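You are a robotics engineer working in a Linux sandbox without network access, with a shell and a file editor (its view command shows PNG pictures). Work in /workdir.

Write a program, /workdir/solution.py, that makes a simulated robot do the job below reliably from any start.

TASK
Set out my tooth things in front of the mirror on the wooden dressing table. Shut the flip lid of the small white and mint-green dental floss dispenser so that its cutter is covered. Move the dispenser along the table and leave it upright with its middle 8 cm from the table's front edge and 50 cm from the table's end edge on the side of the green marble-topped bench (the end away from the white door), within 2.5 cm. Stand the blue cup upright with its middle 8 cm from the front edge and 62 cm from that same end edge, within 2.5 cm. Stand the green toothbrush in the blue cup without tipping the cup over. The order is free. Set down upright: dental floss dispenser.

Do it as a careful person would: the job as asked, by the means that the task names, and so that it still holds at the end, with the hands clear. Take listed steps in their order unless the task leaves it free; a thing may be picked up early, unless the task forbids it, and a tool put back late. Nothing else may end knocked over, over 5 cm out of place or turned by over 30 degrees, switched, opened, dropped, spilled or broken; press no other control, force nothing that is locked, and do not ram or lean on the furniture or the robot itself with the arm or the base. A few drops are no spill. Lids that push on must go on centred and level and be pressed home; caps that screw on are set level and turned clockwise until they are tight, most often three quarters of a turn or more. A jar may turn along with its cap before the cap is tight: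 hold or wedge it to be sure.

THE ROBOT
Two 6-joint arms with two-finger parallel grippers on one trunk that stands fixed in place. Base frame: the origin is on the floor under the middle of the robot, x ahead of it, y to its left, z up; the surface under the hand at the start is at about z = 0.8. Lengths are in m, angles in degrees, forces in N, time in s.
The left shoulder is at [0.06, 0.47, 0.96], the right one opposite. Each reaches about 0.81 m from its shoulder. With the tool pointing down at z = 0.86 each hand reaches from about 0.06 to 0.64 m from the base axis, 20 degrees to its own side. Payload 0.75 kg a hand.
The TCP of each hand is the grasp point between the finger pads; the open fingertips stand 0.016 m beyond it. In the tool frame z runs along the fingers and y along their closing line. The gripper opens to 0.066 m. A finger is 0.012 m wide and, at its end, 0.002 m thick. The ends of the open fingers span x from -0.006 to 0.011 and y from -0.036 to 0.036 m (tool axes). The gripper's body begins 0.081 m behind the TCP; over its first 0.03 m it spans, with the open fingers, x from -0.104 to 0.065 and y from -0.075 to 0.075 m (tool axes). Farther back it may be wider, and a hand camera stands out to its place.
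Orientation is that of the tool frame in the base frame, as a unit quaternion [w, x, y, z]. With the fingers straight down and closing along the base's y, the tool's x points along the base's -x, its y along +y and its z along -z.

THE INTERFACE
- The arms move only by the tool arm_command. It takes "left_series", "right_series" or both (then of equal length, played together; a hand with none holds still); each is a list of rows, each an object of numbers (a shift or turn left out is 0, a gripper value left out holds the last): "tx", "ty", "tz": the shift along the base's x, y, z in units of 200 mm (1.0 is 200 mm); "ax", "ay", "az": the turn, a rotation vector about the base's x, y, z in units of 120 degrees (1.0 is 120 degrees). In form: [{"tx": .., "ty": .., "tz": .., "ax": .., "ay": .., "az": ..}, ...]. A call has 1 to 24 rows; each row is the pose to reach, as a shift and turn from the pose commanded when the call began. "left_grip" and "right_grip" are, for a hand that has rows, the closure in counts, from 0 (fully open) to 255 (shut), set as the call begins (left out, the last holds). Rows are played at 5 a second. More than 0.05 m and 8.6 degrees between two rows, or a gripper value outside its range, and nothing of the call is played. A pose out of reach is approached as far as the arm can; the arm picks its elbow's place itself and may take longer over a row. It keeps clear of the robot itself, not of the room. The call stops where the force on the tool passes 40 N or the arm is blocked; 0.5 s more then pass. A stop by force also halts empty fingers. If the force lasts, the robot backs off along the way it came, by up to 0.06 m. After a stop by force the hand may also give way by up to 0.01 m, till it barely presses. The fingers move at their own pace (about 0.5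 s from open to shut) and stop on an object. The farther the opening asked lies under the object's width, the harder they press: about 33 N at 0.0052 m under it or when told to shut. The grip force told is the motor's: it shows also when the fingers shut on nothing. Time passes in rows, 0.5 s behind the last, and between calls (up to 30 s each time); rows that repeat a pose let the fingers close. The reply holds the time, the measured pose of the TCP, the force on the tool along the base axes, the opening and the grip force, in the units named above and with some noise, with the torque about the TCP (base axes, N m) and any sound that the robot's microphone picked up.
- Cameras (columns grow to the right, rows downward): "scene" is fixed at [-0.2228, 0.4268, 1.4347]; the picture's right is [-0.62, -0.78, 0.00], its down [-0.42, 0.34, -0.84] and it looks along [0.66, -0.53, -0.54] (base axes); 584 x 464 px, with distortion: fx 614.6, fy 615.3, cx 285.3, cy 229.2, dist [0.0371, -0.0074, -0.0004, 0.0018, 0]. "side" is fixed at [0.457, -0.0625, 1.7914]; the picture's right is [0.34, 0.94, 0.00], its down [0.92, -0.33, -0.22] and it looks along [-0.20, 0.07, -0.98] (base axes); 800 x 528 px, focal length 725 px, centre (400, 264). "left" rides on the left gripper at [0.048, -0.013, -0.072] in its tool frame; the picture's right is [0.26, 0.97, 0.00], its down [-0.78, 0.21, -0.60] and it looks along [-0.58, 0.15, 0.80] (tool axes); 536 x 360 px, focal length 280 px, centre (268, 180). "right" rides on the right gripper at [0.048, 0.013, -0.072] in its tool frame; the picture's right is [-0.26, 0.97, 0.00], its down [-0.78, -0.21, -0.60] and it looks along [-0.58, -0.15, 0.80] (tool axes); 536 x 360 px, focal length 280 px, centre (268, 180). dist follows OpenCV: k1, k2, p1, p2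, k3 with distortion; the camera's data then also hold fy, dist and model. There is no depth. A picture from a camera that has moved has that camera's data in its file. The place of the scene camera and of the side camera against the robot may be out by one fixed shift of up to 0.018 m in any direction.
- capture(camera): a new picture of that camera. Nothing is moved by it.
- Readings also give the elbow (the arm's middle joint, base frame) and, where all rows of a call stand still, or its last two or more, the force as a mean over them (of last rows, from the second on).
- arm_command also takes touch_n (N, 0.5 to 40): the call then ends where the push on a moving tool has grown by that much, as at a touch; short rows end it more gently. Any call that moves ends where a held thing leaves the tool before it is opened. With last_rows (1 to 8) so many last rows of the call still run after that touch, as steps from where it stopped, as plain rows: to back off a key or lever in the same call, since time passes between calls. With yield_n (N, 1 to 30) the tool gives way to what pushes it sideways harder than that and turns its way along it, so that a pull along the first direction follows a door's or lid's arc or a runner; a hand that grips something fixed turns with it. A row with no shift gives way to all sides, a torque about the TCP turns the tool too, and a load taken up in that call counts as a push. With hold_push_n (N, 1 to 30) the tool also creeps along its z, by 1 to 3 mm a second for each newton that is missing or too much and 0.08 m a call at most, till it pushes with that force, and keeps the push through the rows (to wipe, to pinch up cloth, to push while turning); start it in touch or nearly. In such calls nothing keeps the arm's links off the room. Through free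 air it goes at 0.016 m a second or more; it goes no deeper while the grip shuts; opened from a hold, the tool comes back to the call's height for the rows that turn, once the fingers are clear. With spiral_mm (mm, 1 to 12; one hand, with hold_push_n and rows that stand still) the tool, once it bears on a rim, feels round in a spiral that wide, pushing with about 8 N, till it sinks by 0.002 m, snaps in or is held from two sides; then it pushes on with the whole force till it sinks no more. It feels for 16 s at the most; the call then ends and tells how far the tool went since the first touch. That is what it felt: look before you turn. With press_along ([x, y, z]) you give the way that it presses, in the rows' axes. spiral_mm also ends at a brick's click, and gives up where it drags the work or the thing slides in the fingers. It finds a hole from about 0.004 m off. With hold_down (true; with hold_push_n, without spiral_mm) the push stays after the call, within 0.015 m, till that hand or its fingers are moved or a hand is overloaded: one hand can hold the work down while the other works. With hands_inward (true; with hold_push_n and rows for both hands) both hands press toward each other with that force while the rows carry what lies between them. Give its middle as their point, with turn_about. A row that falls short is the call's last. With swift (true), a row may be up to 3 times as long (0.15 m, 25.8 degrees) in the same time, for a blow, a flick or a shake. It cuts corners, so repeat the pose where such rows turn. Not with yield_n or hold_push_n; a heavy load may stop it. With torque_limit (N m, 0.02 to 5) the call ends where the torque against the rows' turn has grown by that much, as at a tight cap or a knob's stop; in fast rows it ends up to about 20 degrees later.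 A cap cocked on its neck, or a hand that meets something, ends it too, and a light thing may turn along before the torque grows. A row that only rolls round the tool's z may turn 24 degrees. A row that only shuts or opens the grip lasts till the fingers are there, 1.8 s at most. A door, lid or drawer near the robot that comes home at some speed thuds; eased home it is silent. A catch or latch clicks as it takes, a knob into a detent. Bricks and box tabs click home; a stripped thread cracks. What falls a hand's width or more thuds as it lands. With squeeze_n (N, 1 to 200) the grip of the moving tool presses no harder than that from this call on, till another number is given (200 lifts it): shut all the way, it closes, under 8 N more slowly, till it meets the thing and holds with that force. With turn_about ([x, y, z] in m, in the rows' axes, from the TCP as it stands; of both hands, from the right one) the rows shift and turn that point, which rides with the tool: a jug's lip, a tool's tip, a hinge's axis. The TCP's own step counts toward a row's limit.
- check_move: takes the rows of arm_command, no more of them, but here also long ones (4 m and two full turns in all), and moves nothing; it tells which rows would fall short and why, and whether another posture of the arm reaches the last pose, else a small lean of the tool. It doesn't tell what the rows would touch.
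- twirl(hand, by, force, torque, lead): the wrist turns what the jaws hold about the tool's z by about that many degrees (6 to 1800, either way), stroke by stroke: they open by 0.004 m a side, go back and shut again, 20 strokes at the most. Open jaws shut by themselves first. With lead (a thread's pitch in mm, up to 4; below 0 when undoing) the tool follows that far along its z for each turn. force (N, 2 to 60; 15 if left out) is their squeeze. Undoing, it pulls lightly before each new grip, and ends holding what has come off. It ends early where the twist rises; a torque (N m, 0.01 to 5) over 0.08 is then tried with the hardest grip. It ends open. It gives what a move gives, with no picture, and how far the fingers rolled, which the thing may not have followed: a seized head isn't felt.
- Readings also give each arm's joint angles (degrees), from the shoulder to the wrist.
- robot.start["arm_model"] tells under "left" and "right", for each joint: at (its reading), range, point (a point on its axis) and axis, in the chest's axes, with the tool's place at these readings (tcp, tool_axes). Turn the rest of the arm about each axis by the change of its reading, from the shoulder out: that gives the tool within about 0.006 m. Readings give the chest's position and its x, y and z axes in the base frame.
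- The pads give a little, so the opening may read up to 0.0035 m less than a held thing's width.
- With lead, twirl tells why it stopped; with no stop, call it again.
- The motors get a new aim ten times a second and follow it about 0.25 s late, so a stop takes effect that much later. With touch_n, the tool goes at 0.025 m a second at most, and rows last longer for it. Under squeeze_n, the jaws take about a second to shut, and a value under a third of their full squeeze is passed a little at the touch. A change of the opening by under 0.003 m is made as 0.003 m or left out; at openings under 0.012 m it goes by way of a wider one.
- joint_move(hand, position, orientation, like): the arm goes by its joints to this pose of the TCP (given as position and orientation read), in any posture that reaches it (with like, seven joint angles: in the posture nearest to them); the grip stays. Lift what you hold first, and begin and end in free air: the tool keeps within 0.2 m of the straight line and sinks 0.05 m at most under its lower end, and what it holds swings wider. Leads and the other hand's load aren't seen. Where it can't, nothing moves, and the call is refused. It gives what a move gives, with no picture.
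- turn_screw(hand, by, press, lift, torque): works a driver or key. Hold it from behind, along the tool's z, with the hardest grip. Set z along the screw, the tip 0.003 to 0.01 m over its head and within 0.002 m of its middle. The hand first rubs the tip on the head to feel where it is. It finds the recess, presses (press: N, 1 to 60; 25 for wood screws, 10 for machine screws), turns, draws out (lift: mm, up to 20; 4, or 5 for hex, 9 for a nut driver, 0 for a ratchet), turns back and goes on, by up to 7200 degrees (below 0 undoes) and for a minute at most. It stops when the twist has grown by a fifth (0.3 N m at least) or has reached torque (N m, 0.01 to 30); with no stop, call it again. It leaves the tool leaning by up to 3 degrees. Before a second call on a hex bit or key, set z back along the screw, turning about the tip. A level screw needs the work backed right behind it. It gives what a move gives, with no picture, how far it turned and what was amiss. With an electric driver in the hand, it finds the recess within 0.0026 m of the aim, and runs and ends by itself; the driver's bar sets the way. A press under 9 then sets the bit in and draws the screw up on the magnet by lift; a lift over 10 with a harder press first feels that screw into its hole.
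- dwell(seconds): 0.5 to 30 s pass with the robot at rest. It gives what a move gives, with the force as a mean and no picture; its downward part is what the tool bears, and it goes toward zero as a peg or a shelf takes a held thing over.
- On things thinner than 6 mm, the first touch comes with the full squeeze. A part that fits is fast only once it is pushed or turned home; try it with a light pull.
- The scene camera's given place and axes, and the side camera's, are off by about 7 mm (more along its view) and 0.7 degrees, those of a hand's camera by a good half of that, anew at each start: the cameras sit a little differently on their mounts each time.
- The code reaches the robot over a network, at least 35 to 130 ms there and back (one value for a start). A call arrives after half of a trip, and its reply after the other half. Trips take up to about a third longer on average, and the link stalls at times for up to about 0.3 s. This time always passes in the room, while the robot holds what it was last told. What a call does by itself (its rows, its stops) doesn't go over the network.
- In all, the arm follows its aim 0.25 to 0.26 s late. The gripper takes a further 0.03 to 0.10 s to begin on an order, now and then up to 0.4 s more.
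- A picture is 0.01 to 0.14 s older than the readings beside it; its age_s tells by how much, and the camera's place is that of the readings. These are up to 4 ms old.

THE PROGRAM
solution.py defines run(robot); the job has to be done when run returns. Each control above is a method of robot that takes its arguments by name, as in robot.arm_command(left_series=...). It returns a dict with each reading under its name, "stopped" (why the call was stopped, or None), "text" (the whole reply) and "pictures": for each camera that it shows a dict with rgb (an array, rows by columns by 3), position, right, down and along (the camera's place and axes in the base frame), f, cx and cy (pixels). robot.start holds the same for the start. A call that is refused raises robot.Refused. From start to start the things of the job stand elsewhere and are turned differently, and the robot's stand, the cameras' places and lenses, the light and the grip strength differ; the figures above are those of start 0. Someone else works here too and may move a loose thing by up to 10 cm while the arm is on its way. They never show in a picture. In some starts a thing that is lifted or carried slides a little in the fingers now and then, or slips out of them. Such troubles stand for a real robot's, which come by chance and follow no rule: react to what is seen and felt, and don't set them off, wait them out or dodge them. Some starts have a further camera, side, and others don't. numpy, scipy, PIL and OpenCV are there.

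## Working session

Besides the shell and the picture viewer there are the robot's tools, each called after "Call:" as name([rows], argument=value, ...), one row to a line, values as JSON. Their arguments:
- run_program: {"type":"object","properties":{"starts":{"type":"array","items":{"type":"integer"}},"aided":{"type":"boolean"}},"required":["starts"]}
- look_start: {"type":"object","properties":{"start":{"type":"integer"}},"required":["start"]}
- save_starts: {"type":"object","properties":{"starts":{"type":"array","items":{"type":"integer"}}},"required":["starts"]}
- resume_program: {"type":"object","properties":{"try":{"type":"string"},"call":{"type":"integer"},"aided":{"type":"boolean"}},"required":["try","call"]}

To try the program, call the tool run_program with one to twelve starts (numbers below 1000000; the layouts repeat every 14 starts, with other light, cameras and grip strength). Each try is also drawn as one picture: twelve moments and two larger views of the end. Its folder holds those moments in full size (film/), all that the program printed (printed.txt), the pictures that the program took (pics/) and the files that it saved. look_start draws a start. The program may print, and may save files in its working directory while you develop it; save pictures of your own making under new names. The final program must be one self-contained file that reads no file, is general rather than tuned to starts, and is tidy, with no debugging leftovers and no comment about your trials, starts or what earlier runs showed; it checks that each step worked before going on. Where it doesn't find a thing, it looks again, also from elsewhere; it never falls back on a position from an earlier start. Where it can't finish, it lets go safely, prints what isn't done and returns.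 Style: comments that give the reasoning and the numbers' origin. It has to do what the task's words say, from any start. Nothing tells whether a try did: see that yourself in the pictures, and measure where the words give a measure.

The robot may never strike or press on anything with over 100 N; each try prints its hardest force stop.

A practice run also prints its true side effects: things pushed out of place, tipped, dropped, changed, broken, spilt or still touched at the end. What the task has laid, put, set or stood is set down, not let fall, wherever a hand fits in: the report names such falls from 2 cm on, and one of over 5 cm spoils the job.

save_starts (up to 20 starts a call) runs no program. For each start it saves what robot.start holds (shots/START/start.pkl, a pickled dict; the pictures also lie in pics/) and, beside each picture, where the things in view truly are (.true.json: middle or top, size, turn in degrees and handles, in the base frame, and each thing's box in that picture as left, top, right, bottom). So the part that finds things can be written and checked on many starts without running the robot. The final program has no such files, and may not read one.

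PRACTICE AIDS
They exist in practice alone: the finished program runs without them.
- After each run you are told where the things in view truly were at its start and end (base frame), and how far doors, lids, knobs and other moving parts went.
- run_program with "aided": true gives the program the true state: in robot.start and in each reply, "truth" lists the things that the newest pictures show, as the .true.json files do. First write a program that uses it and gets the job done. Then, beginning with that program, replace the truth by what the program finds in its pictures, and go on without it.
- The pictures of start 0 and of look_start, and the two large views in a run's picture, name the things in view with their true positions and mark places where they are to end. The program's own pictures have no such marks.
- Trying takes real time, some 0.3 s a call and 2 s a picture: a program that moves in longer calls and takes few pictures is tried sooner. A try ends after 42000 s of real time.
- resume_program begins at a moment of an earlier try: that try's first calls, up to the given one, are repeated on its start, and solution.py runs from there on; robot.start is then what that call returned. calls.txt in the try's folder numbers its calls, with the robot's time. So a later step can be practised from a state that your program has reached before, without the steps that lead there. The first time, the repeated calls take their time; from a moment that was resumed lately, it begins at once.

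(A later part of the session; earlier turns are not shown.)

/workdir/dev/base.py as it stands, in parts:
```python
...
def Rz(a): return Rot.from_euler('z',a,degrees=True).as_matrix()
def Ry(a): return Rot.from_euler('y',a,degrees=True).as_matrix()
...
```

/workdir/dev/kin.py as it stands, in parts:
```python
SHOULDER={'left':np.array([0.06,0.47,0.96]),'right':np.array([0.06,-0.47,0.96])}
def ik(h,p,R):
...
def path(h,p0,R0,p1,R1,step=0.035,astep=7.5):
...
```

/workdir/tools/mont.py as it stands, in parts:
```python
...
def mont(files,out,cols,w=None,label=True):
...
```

View /workdir/start0/pics/000_scene.png

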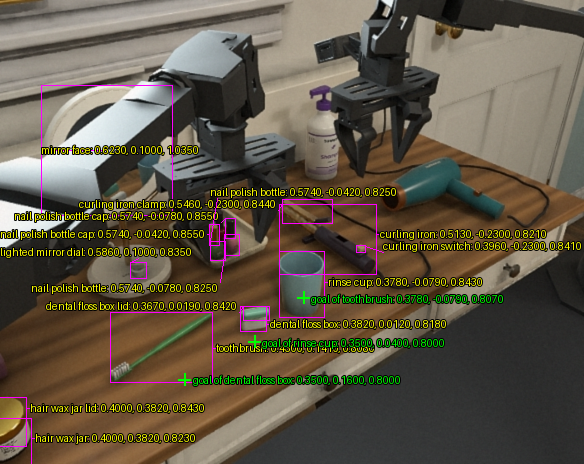

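View /workdir/start0/pics/000_side.png

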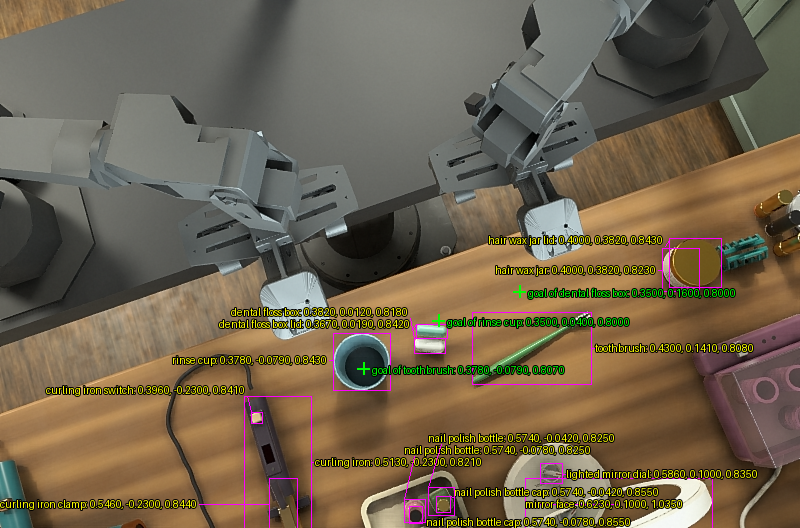

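```bash
cd /workdir && cat tools/t2.py tools/truth.py tools/mont.py && python3 tools/truth.py 2>&1 | head -40; python3 - <<'E'
import pickle
s=pickle.load(open('shots/0/start.pkl','rb'))
print(s.keys()); print(s['arm_model'])
import json,glob
print(open(glob.glob('shots/0/pics/*side.true.json')[0]).read()[:3000])
E
```

```text
exec(open('dev/base.py').read());exec(open('dev/kin.py').read());exec(open('dev/vis.py').read())
sys.path.insert(0,'tools');from mont import mont
import functools
rb=functools.lru_cache(200)(rounded_box)
S0=np.array([.0345,.029,.085,.005,.004,.040,.012,.016, .0035,.0055,.005,.0027,.0055,-.04,.0,.035])
def things(T,S):
    cup=rings([(0,S[1]),(S[2],S[0])])+[*T['rinse cup']['centre'][:2],.8]
    t=T['dental floss box'];R=Rz(t['yaw']);o=np.array([*t['centre'][:2],.8])
    body=(rb((.04,.016,.036),S[3])+[0,0,.018])@R.T+o
    lid=((rb((S[5],S[7],S[6]),S[4])+[0,-.008,.006])@Rx(-110).T+[0,.008,.036])@R.T+o
    t=T['toothbrush'];R=Rz(t['yaw'])@Ry(90);o=np.array([*t['centre'][:2],.8+S[12]])
    h=rings([(-.093,S[8]),(S[13],S[9]),(S[14],S[10]),(S[15],S[11])],12)@R.T+o
    n=rings([(S[15],S[11]),(.065,S[11])],12)@R.T+o
    hd=(rb((.028,.011,.014),.002)+[.079,0,.009])@Rz(t['yaw']).T+[*t['centre'][:2],.8]
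    return [cup,body,lid,h,n,hd]
rows=[]
for run in sys.argv[1:]:
    L=pickle.load(open(f'runs/{run}/log.pkl','rb'));T={t['name']:t for t in L[0][2]['truth']}
    M={h:mount_fit(h,L[0][2]['pictures'][h],.066)[0] for h in('left','right')}
    qs=[]
    for n,k,o in L:
        if 'left_position' in o:last=o;qs.append(o)
        if n=='capture' and k['camera'] in M:
            h=k['camera'];v=hand_view(h,o['pictures'][h],M[h],last[h+'_finger_gap'])
            if abs(v.tcp[1])>.38: continue
            C=things(T,S0)
            mv=lambda C,x,v=v:[(P-v.tcp-x[3:6])@turn(x[:3])+v.tcp for P in C]
            # coarse search over the turn
            best=[];th=cv2.GaussianBlur(v.thing,(0,0),2)
            for a in np.radians(np.arange(-8,8.1,2)):
              for b in np.radians(np.arange(-8,8.1,2)):
                x=np.r_[v.axes[0]*a+v.axes[1]*b,0,0,0];_,_,_,nn,u=outline(v,mv(C,x),6)
                best.append((((sample(th,(u-4*nn)[None])-sample(th,(u+4*nn)[None]))*sample(v.seen,u[None])).sum(),x))
            best.sort(key=lambda b:-b[0]);res=[fit([(v,lambda x:mv(C,x))],b[1],np.zeros(6),[.1]*3+[.02]*3,(14,10,8,5,5,3,3)) for b in best[:3]]
            x,i=max(res,key=lambda r:r[1]['good'])
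            rows.append(dict(run=run,h=h,v=v,x=x,i=i,T=T,last=last,qs=list(qs)))
good=[r for r in rows if r['i']['good']>120]
S=S0.copy()
for it in range(2):
    sub=good[::4];N=len(S)
    cache={}
    def mk(r,j):
        def m(z):
            key=(r['run'],z[:N].tobytes())
            if key not in cache: cache[key]=things(r['T'],z[:N])
            x=z[N+6*j:N+6*j+6];v=r['v'];return [(P-v.tcp-x[3:6])@turn(x[:3])+v.tcp for P in cache[key]]
        return m
    z=np.r_[S,np.concatenate([r['x'] for r in sub])]
    z,i=fit([(r['v'],mk(r,j)) for j,r in enumerate(sub)],z,np.r_[S0,np.zeros(6*len(sub))],[.002]*2+[0.0002]+[.002]*10+[.02]*3+([.1]*3+[.02]*3)*len(sub),(3,3))
    S=z[:N];print(S*1000,i['med'])
    for r in rows:
        C=things(r['T'],S);v=r['v'];r['x'],r['i']=fit([(v,lambda x:[(P-v.tcp-x[3:6])@turn(x[:3])+v.tcp for P in C])],r['x'],np.zeros(6),[.1]*3+[.02]*3,(4,3,3))
ims=[]
for r in rows:
    v=r.pop('v');x=r['x'];r['tcp']=v.tcp;r['tool']=v.tool
    ims.append(overlay(v,[(P-v.tcp-x[3:6])@turn(x[:3])+v.tcp for P in things(r['T'],S)]))
    r['qs']=[o[r['h']+'_joint angles'] for o in r['qs']];r['last']={k:w for k,w in r['last'].items() if k not in('pictures','truth')}
mont(ims[::len(ims)//9][:9],'view/a.png',3)
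pickle.dump(rows,open('view/rows.pkl','wb'))
import json,pickle,glob,sys
for s in map(int,sys.argv[1:]):
    T={}
    for f in glob.glob(f'shots/{s}/pics/*.true.json'):
        for t in json.load(open(f))['things']:
            T.setdefault(t['name'],t)
    st=pickle.load(open(f'shots/{s}/start.pkl','rb'))
    print('start',s,list(st['pictures']), 'scene',st['pictures']['scene']['position'], st['pictures']['scene']['rgb'].shape, 'side', st['pictures'].get('side',{}).get('position'), st['left_position'], st['right_position'], st['chest position'])
    for n in ['dressing table','dental floss box','dental floss box lid','rinse cup','toothbrush','mirror face','hair wax jar','curling iron']:
        t=T.get(n)
        if t: print('   ',n,{k:v for k,v in t.items() if k not in('name','box','moves','shut_open')})
    print('   others',[n for n in T])
import sys,cv2,numpy as np
def mont(files,out,cols,w=None,label=True):
    ims=[]
    for f in files:
        im=cv2.imread(f) if isinstance(f,str) else f
        if im is None: continue
        if w: im=cv2.resize(im,(w,int(im.shape[0]*w/im.shape[1])),interpolation=cv2.INTER_AREA if w<im.shape[1] else cv2.INTER_CUBIC)
        if label and isinstance(f,str): cv2.putText(im,f[-34:],(3,12),0,0.42,(0,255,255),1)
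        ims.append(im)
    H=max(i.shape[0] for i in ims);W=max(i.shape[1] for i in ims)
    rows=(len(ims)+cols-1)//cols
    o=np.zeros((rows*H,cols*W,3),np.uint8)
    for k,i in enumerate(ims):
        r,c=divmod(k,cols);o[r*H:r*H+i.shape[0],c*W:c*W+i.shape[1]]=i
    cv2.imwrite(out,o)
if __name__=='__main__':
    mont(sys.argv[4:],sys.argv[1],int(sys.argv[2]),int(sys.argv[3]))
dict_keys(['stopped', 'text', 't', 'left_position', 'left_orientation', 'left_ft_force', 'left_wrist_torque', 'left_finger_gap', 'left_finger_force', 'left_joint angles', 'left_elbow', 'right_position', 'right_orientation', 'right_ft_force', 'right_wrist_torque', 'right_finger_gap', 'right_finger_force', 'right_joint angles', 'right_elbow', 'chest position', 'chest axes', 'pictures', 'arm_model'])
{'left': {'at': [59.72, 9.09, 0.0, 76.28, 0.07, 95.29, 59.6], 'range': [[-175.0, 175.0], [-104.0, 70.0], [0.0, 0.0], [2.0, 178.0], [-175.0, 175.0], [-105.0, 126.0], [-175.0, 175.0]], 'point': [[0.06, 0.47, -0.0481], [0.06, 0.47, 0.0], [0.06, 0.47, 0.0], [0.1135, 0.3783, 0.2868], [0.2141, 0.2061, 0.303], [0.2643, 0.12, 0.311], [0.2636, 0.121, 0.2063]], 'axis': [[0.0, 0.0, -1.0], [0.8636, 0.5042, 0.0], [0.0, 0.0, 0.0], [0.8636, 0.5042, 0.0], [-0.5025, 0.8608, -0.0807], [0.8636, 0.5041, -0.0012], [0.0069, -0.0094, 0.9999]], 'slides': [False, False, False, False, False, False, False], 'tcp': [0.263, 0.1219, 0.1113], 'tool_axes': [[-1.0, 0.0014, 0.0061], [0.0014, 1.0, 0.0094], [-0.0061, 0.0094, -0.9999]]}, 'right': {'at': [59.9, 12.12, 0.0, 66.38, 0.0, 102.16, 59.76], 'range': [[-175.0, 175.0], [-104.0, 70.0], [0.0, 0.0], [2.0, 178.0], [-175.0, 175.0], [-105.0, 126.0], [-175.0, 175.0]], 'point': [[0.06, -0.47, -0.0481], [0.06, -0.47, 0.0], [0.06, -0.47, 0.0], [0.1208, -0.3651, 0.2808], [0.2191, -0.1956, 0.3207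], [0.2683, -0.1108, 0.3406], [0.2676, -0.1119, 0.2359]], 'axis': [[0.0, 0.0, 1.0], [-0.8651, 0.5016, 0.0], [0.0, 0.0, 0.0], [-0.8651, 0.5016, 0.0], [0.4915, 0.8478, 0.1993], [-0.8651, 0.5016, 0.0], [-0.0059, -0.0101, -0.9999]], 'slides': [False, False, False, False, False, False, False], 'tcp': [0.2672, -0.1128, 0.1409], 'tool_axes': [[-1.0, -0.0015, 0.0051], [-0.0016, 0.9999, -0.0101], [-0.0051, -0.0101, -0.9999]]}}
{"time_s": 0.0, "things": [{"name": "dental floss box lid", "centre": [0.367, 0.019, 0.842], "handles": [[0.364, 0.02, 0.85]], "moves": "turns", "axis": [-0.41, -0.91, 0.0], "pivot": [0.375, 0.015, 0.836], "now": 110.0, "shut_open": [0.0, 130.0], "box": [416, 324, 447, 338]}, {"name": "dental floss box", "centre": [0.382, 0.012, 0.818], "size": [0.04, 0.016, 0.036], "yaw": 66.0, "tilt": 0, "foot_top_z": [0.8, 0.836], "box": [414, 338, 445, 353]}, {"name": "dressing table", "top": [0.362, -0.06, 0.8], "size": [0.5, 0.16], "yaw": -90.0}, {"name": "rinse cup", "centre": [0.378, -0.079, 0.843], "size": [0.07, 0.068, 0.085], "yaw": -162.0, "tilt": 0, "foot_top_z": [0.8, 0.885], "box": [333, 333, 390, 390]}, {"name": "toothbrush", "centre": [0.43, 0.141, 0.808], "size": [0.186, 0.011, 0.016], "yaw": 100.0, "tilt": 0, "foot_top_z": [0.8, 0.816], "box": [472, 312, 591, 384]}, {"name": "curling iron switch", "centre": [0.396, -0.23, 0.841], "handles": [[0.396, -0.23, 0.842]], "moves": "slides", "axis": [1.0, 0.0, 0.0], "now": 0.0, "shut_open": [0.0, 0.022], "box": [251, 412, 262, 423]}, {"name": "mirror face", "centre": [0.623, 0.1, 1.035], "handles": [[0.622, 0.1, 1.135]], "moves": "turns", "axis": [0.0, 1.0, 0.0], "pivot": [0.622, 0.1, 1.035], "now": 0.0, "shut_open": [0.0, 40.0], "box": [525, 478, 712, 528]}, {"name": "hair wax jar lid", "centre": [0.4, 0.382, 0.843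], "size": [0.064, 0.064, 0.013], "yaw": -91.0, "tilt": 0, "foot_top_z": [0.836, 0.849], "box": [669, 238, 721, 287]}, {"name": "curling iron", "centre": [0.513, -0.23, 0.821], "size": [0.283, 0.056, 0.042], "yaw": 0.0, "tilt": 0, "foot_top_z": [0.8, 0.842], "box": [244, 396, 311, 528]}, {"name": "hair wax jar", "centre": [0.4, 0.382, 0.823], "size": [0.062, 0.062, 0.046], "yaw": -91.0, "tilt": 0, "foot_top_z": [0.8, 0.846], "box": [662, 248, 699, 291]}, {"name": "nail polish bottle cap", "centre": [0.574, -0.078, 0.855], "size": [0.016, 0.016, 0.034], "yaw": -85.0, "tilt": 0, "foot_top_z": [0.838, 0.872], "box": [409, 506, 422, 523]}, {"name": "nail polish bottle cap", "centre": [0.574, -0.042, 0.855], "size": [0.016, 0.016, 0.034], "yaw": -82.0, "tilt": 0, "foot_top_z": [0.838, 0.872], "box": [436, 496, 450, 512]}, {"name": "lighted mirror dial", "centre": [0.586, 0.1, 0.835], "handles": [[0.586, 0.1, 0.84]], "moves": "turns", "axis": [0.0, 0.0, -1.0], "pivot": [0.586, 0.1, 0.826], "now": 0.0, "shut_open": [0.0, 120.0], "box": [540, 463, 562, 483]}, {"name": "curling iron clamp", "centre": [0.546, -0.23, 0.844], "handles": [[0.482, -0.23, 0.864]], "moves": "turns", "axis": [0.0, -1.0, 0.0], "pivot": [0.51, -0.23, 0.838], "now": -0.0, "shut_open": [0.0, 25.0], "box": [269, 478, 297, 528]}, {"name": "nail polish bottle", "centre": [0.574, -0.078, 0.825], "size": [0.027, 0.027, 0.042], "yaw": -85.0, "tilt": 0, "foot_top_z": [0.804, 0.846], "box": [404, 499, 425, 522]}, {"name": "nail polish bottle", "centre": [0.574, -0.042, 0.825], "size": [0.027, 0.027, 0.042], "yaw": -82.0, "tilt": 0, "foo
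```

```bash
cd /workdir && cat > tools/t6.py <<'E'
exec(open('dev/base.py').read());exec(open('dev/kin.py').read())
np.set_printoptions(precision=2,suppress=True,linewidth=220,floatmode='fixed',sign=' ')
def pose_of(o,h):
    q=o[h+'_orientation'];return np.array(o[h+'_position']),Rot.from_quat([*q[1:],q[0]]).as_matrix()
def fk(h,q):
    R=Rz(q[0]);p=SHOULDER[h].copy();A=[np.array([0,0,1.]),R[:,1]];P=[p,p]
    R=R@Ry(q[1]+11.3);p=p+R[:,2]*.3058;A.append(R[:,1]);P.append(p)
    R=R@Ry(q[2]-11.3);p=p+R[:,2]*.3;A.append(R[:,2]);R=R@Rz(q[3]);A.append(R[:,1]);R=R@Ry(q[4]);A.append(R[:,2]);R=R@Rz(q[5]);P+=[p]*3
    t=p+.2*R[:,2];A=np.array(A);return t,R,np.c_[np.cross(A,t-np.array(P)),A]
for run in sys.argv[1:]:
    L=pickle.load(open(f'runs/{run}/log.pkl','rb'));last=L[0][2];D={'left':[],'right':[]}
    for n,k,o in L[1:]:
        if 'left_position' not in o: continue
        for h in D:
            if h+'_series' in k and k[h+'_series'][-1]:
                r=k[h+'_series'][-1];p0,R0=pose_of(last,h);p1,R1=pose_of(o,h)
                d=np.array([r['tx'],r['ty'],r['tz']])*.2;w=Rot.from_rotvec(np.array([r['ax'],r['ay'],r['az']])*120,degrees=True).as_matrix()
                q0=ik(h,p0,R0);q1=ik(h,p1,R1);qc=ik(h,p0+d,w@R0)
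                if q0 is None or q1 is None or qc is None: continue
                t0=-fk(h,q0)[2]@np.r_[last[h+'_ft_force'],last[h+'_wrist_torque']];t1=-fk(h,q1)[2]@np.r_[o[h+'_ft_force'],o[h+'_wrist_torque']]
                D[h].append((qc-q0,q1-q0,t0,t1,np.linalg.norm(d),q1))
        last=o
    for h in D:
        print(run,h)
        dc,dm,t0,t1,n,q=map(np.array,zip(*D[h]));s=n<.025
        if run==sys.argv[1] and h=='right':
            for i in range(len(n)): print(dc[i],dc[i]-dm[i],t1[i]) if s[i] or i<8 else 0
        g=((dc-dm)[s]*(t1-t0)[s]).sum(0)/((t1-t0)[s]**2).sum(0);print(' deg/Nm',g,'res',((dc-dm)[s]-g*(t1-t0)[s]).std(0))
        for j in range(6):
            a=dm[:,j]>.4;b=dm[:,j]<-.4;print('  j',j,'tau+ %.2f sd %.2f  tau- %.2f sd %.2f'%(t1[a,j].mean(),t1[a,j].std(),t1[b,j].mean(),t1[b,j].std()))
E
python3 tools/t6.py 005_start0 005_start2 005_start8
```

```text
005_start0 left
 deg/Nm [-0.01 -0.15  0.13 -0.19 -0.09 -6.14] res [ 0.24  1.18  0.42  0.59  0.60  0.63]
  j 0 tau+ 0.34 sd 1.12  tau- -0.38 sd 0.97
  j 1 tau+ -1.36 sd 1.54  tau- -0.03 sd 1.04
  j 2 tau+ 3.38 sd 2.22  tau- -4.88 sd 1.38
  j 3 tau+ -0.04 sd 0.27  tau- -0.23 sd 0.39
  j 4 tau+ -3.01 sd 1.51  tau- 2.00 sd 1.91
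  j 5 tau+ 0.02 sd 0.06  tau- -0.01 sd 0.05
005_start0 right
[ -16.25  -24.11   51.54   15.43  -60.68 -150.82] [ 0.16 -1.63  1.67 -0.25 -3.04  0.25] [-0.22  0.23  4.80 -0.45  2.58  0.06]
[ -4.18  -1.87   8.64  11.17 -12.01 -41.71] [ 0.63 -0.22  0.51 -1.73 -1.32  1.77] [ 0.22 -0.18  4.34 -0.37  2.09  0.09]
[ 16.64  16.15 -22.67 -32.02  14.71 169.81] [-0.18 -0.15  1.73  1.47 -4.09 -0.74] [ 0.90 -1.53 -5.48  0.15 -2.87  0.02]
[  4.21  11.47 -16.83  -1.75  13.03  76.93] [-0.46 -0.52  0.82  1.08 -1.15 -1.05] [ 0.80 -1.15 -4.83 -0.07 -3.14 -0.02]
[ -5.03  20.18 -38.11   8.05  31.18 -59.63] [-0.07 -1.66  2.99 -0.51 -1.67 -0.40] [-0.48 -3.83 -7.20 -0.02 -5.70 -0.05]
[  8.50 -38.61  75.15 -28.53 -64.73 -59.42] [ 0.87 -1.79  1.34 -3.18 -1.15  3.11] [-0.16 -0.48  4.68  0.35  2.51 -0.13]
[ -0.06  20.20 -36.37   9.01  33.45 -11.00] [-0.29  2.41 -2.35  0.40  1.51  0.16] [ 0.52 -1.58 -5.59 -0.41 -3.45  0.00]
[-20.01   0.55 -15.68  25.90  19.08 -36.48] [-0.19 -0.88  1.73  0.17 -1.19 -0.94] [-0.77 -2.03 -6.03  0.24 -4.12 -0.02]
[ 0.00  0.69 -4.93  0.01  4.18  0.72] [ 0.16 -0.04 -0.00 -0.27 -0.03  0.45] [-0.81 -2.26 -6.31  0.30 -4.46  0.04]
[ 0.00 -0.69  4.93 -0.01 -4.17 -0.74] [ 0.00 -0.77  1.66  0.01 -0.99 -0.16] [ 0.71  2.36  3.37  0.05  1.53 -0.02]
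[-1.64  3.72 -5.89  0.21  2.42 -1.22] [-0.20  1.59 -3.13  0.03  1.54  0.08] [-1.21 -2.49 -6.53  0.18 -4.49 -0.02]
[ 1.67 -3.56  5.55 -0.20 -2.25  1.28] [ 0.42 -2.81  1.70 -0.22 -0.60  0.37] [ 1.10  1.84  6.70 -0.16  4.80  0.03]
[ 1.74  3.43 -5.47 -0.18  1.71  2.06] [-0.11  2.29 -1.21  0.11  0.56 -0.13] [-0.77 -2.11 -6.22  0.11 -4.48  0.04]
[-1.77 -3.37  5.27  0.23 -1.57 -2.07] [-0.26 -2.65  1.89  0.23 -0.91 -0.37] [ 0.80  1.08  6.36 -0.09  4.95 -0.01]
[ 2.24  1.23 -0.79 -2.41  1.95 10.14] [ 0.06  0.14 -0.13 -0.05  0.18 -0.10] [ 2.15 -0.47 -4.53 -0.77 -2.80 -0.03]
[  3.95   6.08 -14.08  -7.81   8.92 -36.63] [ 0.31 -0.43  0.71 -0.55 -0.70  0.33] [-0.19 -3.64 -7.24  0.45 -5.44 -0.03]
[ 0.00  1.36 -6.29  0.12  4.84  0.95] [ 0.03 -0.02 -0.09 -0.01  0.07  0.39] [-0.88 -3.33 -6.84  0.23 -5.71  0.07]
[ 0.00 -1.35  6.27 -0.12 -4.83 -0.95] [-0.11 -0.96  1.51  0.01 -0.98 -0.49] [ 0.77  3.36  4.55 -0.27  2.78 -0.03]
[-1.49  5.57 -9.99  0.21  4.63 -0.59] [-0.31  1.02 -1.43  0.19  0.94 -0.03] [-1.03 -3.82 -6.83  0.18 -5.77 -0.05]
[ 1.51 -5.34  9.53 -0.20 -4.39  0.67] [ 0.49 -3.01  1.50 -0.23 -0.64  0.66] [ 1.15  2.01  7.08 -0.16  6.45  0.02]
[ 1.52  5.50 -9.99  0.06  4.12  2.35] [-0.11  3.59 -2.70  0.28  1.14  0.08] [-0.73 -4.06 -7.26  0.23 -6.08  0.05]
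[-1.55 -5.12  9.11  0.02 -3.64 -2.26] [-0.40 -2.69  1.44  0.06 -0.62 -0.45] [ 1.15  2.16  7.00 -0.17  6.21 -0.05]
[  0.00   5.42 -14.40   0.17   8.97   0.47] [ 0.03  0.58 -1.83  0.17  0.78  0.46] [-0.33 -2.04 -3.41 -0.07 -3.85 -0.01]
[ 0.00 -4.76 13.09 -0.14 -8.32 -0.41] [-0.01 -2.78  3.20 -0.11 -1.57 -0.25] [ 0.45  2.74  5.38  0.05  5.26  0.01]
[ 1.65 -9.26 17.69 -0.07 -8.50  1.24] [ 0.33 -1.05 -0.53 -0.07  0.75  0.37] [ 0.74 -1.73 -0.11  0.26  1.19  0.07]
[ -1.29 -11.88  22.68  -0.22 -10.73  -1.84] [-0.06 -2.34  0.90 -0.20  0.06 -0.24] [-0.03  2.76  6.77 -0.22  6.47 -0.02]
 deg/Nm [ 0.07 -0.38  0.15  0.15 -0.08  4.97] res [ 0.22  1.03  0.90  0.20  0.56  0.21]
  j 0 tau+ 0.25 sd 1.12  tau- -0.34 sd 0.90
  j 1 tau+ -2.44 sd 1.07  tau- 0.28 sd 1.39
  j 2 tau+ 4.35 sd 2.63  tau- -6.02 sd 1.02
  j 3 tau+ 0.00 sd 0.42  tau- -0.03 sd 0.43
  j 4 tau+ -4.12 sd 1.71  tau- 3.03 sd 2.41
  j 5 tau+ 0.03 sd 0.05  tau- -0.02 sd 0.04
005_start2 left
 deg/Nm [ 0.08 -0.22  0.14 -0.48 -0.11 -4.03] res [ 0.32  1.24  0.28  0.61  0.41  0.66]
  j 0 tau+ 0.49 sd 0.89  tau- -0.52 sd 0.97
  j 1 tau+ -1.49 sd 1.52  tau- -1.05 sd 1.56
  j 2 tau+ 3.43 sd 2.59  tau- -5.10 sd 1.28
  j 3 tau+ -0.05 sd 0.26  tau- -0.06 sd 0.34
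  j 4 tau+ -2.87 sd 2.15  tau- 2.32 sd 2.07
  j 5 tau+ -0.01 sd 0.05  tau- -0.02 sd 0.05
005_start2 right
 deg/Nm [ 0.05 -0.48  0.12  0.27 -0.08 -0.53] res [ 0.39  1.24  0.78  0.90  0.72  0.79]
  j 0 tau+ 0.45 sd 0.94  tau- -0.21 sd 0.82
  j 1 tau+ -1.75 sd 0.81  tau- 0.10 sd 1.39
  j 2 tau+ 4.31 sd 2.12  tau- -4.91 sd 0.87
  j 3 tau+ 0.03 sd 0.38  tau- -0.08 sd 0.32
  j 4 tau+ -3.12 sd 1.60  tau- 3.02 sd 2.16
  j 5 tau+ 0.01 sd 0.05  tau- -0.01 sd 0.05
005_start8 left
 deg/Nm [  0.11  -0.24   0.04  -0.54   0.02 -11.17] res [ 0.34  1.64  3.28  1.07  2.46  1.07]
  j 0 tau+ 0.64 sd 1.25  tau- -0.48 sd 1.09
  j 1 tau+ -2.50 sd 1.59  tau- 0.19 sd 1.53
  j 2 tau+ 5.01 sd 1.05  tau- -5.78 sd 1.07
  j 3 tau+ -0.04 sd 0.23  tau- 0.06 sd 0.34
  j 4 tau+ -3.76 sd 2.59  tau- 3.10 sd 2.46
  j 5 tau+ 0.02 sd 0.05  tau- -0.02 sd 0.04
005_start8 right
 deg/Nm [ 0.15 -0.31  0.12  0.37 -0.10  3.39] res [ 0.30  1.19  0.36  0.43  0.42  0.34]
  j 0 tau+ 0.23 sd 0.58  tau- -0.23 sd 0.78
  j 1 tau+ -1.55 sd 0.97  tau- 0.05 sd 1.36
  j 2 tau+ 4.23 sd 1.80  tau- -5.40 sd 0.72
  j 3 tau+ -0.01 sd 0.47  tau- 0.10 sd 0.35
  j 4 tau+ -2.67 sd 1.55  tau- 2.41 sd 1.33
  j 5 tau+ 0.01 sd 0.04  tau- -0.02 sd 0.04
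```

```bash
cd /workdir && cat tools/colstat.py; python3 - <<'E'
import sys;sys.path.insert(0,'tools')
from mont import mont
mont([f'shots/{s}/pics/000_{h}.png' for s in (1,17,23,38,44,59) for h in('left','right')],'view/a.png',4,480)
E
ls shots/1/pics
```

```text
import json,pickle,numpy as np,cv2,sys
np.set_printoptions(precision=2,suppress=True,linewidth=200)
out={}
for s in range(60):
    st=pickle.load(open(f'shots/{s}/start.pkl','rb'))
    for c in ['scene','side','left','right']:
        im=st['pictures'][c]['rgb'];hsv=cv2.cvtColor(im.astype(np.float32)/255,cv2.COLOR_RGB2HSV)
        for t in json.load(open(f'shots/{s}/pics/000_{c}.true.json'))['things']:
            if 'box' not in t: continue
            b=np.clip(t['box'],0,None);p=hsv[b[1]:b[3],b[0]:b[2]].reshape(-1,3);n=t['name']
            if len(p)<100: continue
            if n in('dental floss box lid','rinse cup','toothbrush'):
                m=(p[:,0]>70)&(p[:,0]<240)&(p[:,2]>.2)&(p[:,1]>.03)
                if m.sum()>40:
                    q=p[m];q=q[q[:,1]>=np.median(q[:,1])]
                    out.setdefault(n,[]).append([*np.median(q,0),s])
            if n=='toothbrush':
                m=(p[:,0]<60)&(p[:,1]>.15)
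                if m.sum()>100: out.setdefault('wood',[]).append([*np.median(p[m],0),s])
            if n=='dental floss box':
                m=(p[:,2]>.3)&~((p[:,0]>100)&(p[:,0]<200)&(p[:,1]>.1))
                q=p[m]
                if len(q)>100:
                    q=q[q[:,1]<=np.percentile(q[:,1],30)];r=cv2.cvtColor(q[None],cv2.COLOR_HSV2RGB)[0];r=np.median(r,0)
                    out.setdefault('white R/B G/B V',[]).append([r[0]/r[2],r[1]/r[2],r.max(),s])
for n,v in out.items():
    print(n,len(v));print(np.percentile(np.array(v)[:,:3],[0,1,5,50,95,99,100],axis=0).T)
000_left.json
000_left.png
000_left.true.json
000_right.json
000_right.png
000_right.true.json
000_scene.json
000_scene.png
000_scene.true.json
000_side.json
000_side.png
000_side.true.json
```

View /workdir/view/a.png

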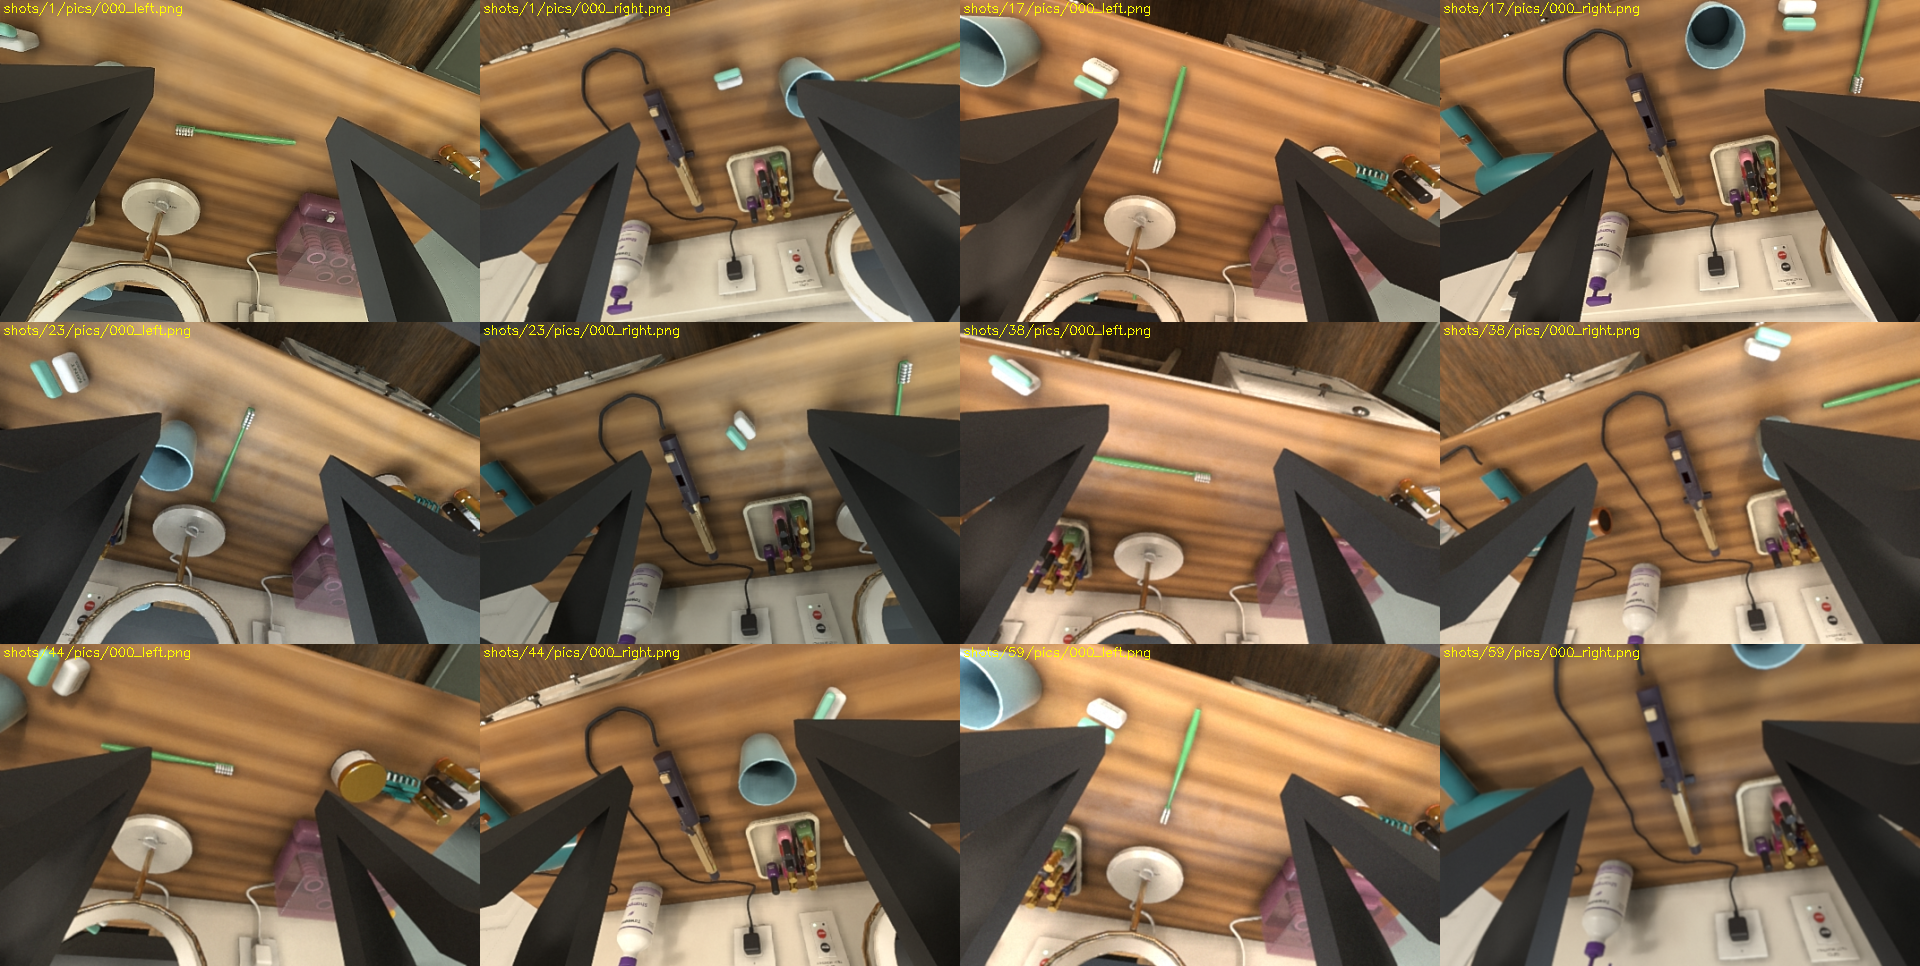

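```bash
cd /workdir && cat > tools/col2.py <<'E'
import json,pickle,numpy as np,cv2,sys
np.set_printoptions(precision=2,suppress=True,linewidth=200)
out={};canvas=np.full((800,1000,3),255,np.uint8);col={'dental floss box lid':(0,180,180),'rinse cup':(255,0,0),'toothbrush':(0,160,0),'dental floss box':(0,0,0),'wood':(0,100,255)}
rng=np.random.default_rng(0)
for s in range(60):
    st=pickle.load(open(f'shots/{s}/start.pkl','rb'))
    for c in ['left','right']:
        im=cv2.GaussianBlur(st['pictures'][c]['rgb'].astype(np.float32),(0,0),.8);h,sa,va=cv2.split(cv2.cvtColor(im/255,cv2.COLOR_RGB2HSV))
        L=np.log(im+6);F=np.dstack([L[...,0]-L[...,1],L[...,2]-L[...,1],L[...,1]]);wood=(h>15)&(h<50)&(sa>.25)&(va>.3);w=np.median(F[wood],0);out.setdefault('woodabs',[]).append(w);F=F-w
        def put(n,q):
            out.setdefault(n,[]).append(np.median(q,0))
            for a in q[rng.integers(len(q),size=40)]: cv2.circle(canvas,(int(750+a[0]*800),int(600-a[1]*600)),1,col[n],-1)
        put('wood',F[wood])
        for t in json.load(open(f'shots/{s}/pics/000_{c}.true.json'))['things']:
            if 'box' not in t or t['name'] not in col: continue
            b=np.clip(t['box'],0,None);sl=np.s_[b[1]:b[3],b[0]:b[2]];n=t['name'];H,S,V=h[sl],sa[sl],va[sl]
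            if H.size<100: continue
            m={'dental floss box lid':(H>110)&(H<195)&(S>.06)&(V>.4),'rinse cup':(H>120)&(H<230)&(V>.3),'toothbrush':(H>80)&(H<145)&(S>.2)&(V>.3),'dental floss box':(S<.2)&(V>.45)&((H<90)|(H>200))}[n]
            m=cv2.erode(m.astype(np.uint8),np.ones((3,3)))>0
            if m.sum()>20: put(n,F[sl][m])
for n,v in out.items():
    print(n,len(v));print(np.percentile(np.array(v)[:,:3],[0,5,50,95,100],axis=0).T)
for x in np.arange(-.9,.31,.1): cv2.putText(canvas,'%.1f'%x,(int(750+x*800)-10,790),0,.4,(0,0,0))
for y in np.arange(-.3,1.01,.1): cv2.putText(canvas,'%.1f'%y,(0,int(600-y*600)),0,.4,(0,0,0))
cv2.imwrite('view/a.png',canvas)
E
python3 tools/col2.py
```

```text
woodabs 120
[[ 0.11  0.23  0.29  0.35  0.37]
 [-0.52 -0.47 -0.41 -0.3  -0.24]
 [ 4.53  4.63  4.82  5.01  5.12]]
wood 120
[[ 0.  0.  0.  0.  0.]
 [ 0.  0.  0.  0.  0.]
 [-0. -0.  0.  0.  0.]]
rinse cup 105
[[-0.65 -0.6  -0.53 -0.41 -0.38]
 [ 0.28  0.35  0.43  0.46  0.48]
 [-0.17 -0.03  0.2   0.36  0.43]]
toothbrush 105
[[-0.81 -0.76 -0.68 -0.59 -0.41]
 [-0.13 -0.08 -0.04  0.03  0.07]
 [-0.02  0.13  0.37  0.46  0.51]]
dental floss box lid 95
[[-0.68 -0.65 -0.6  -0.44 -0.4 ]
 [ 0.2   0.25  0.31  0.38  0.39]
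 [ 0.24  0.45  0.62  0.8   0.87]]
dental floss box 95
[[-0.36 -0.33 -0.28 -0.22 -0.17]
 [ 0.21  0.28  0.37  0.41  0.45]
 [ 0.07  0.35  0.6   0.77  0.91]]
```

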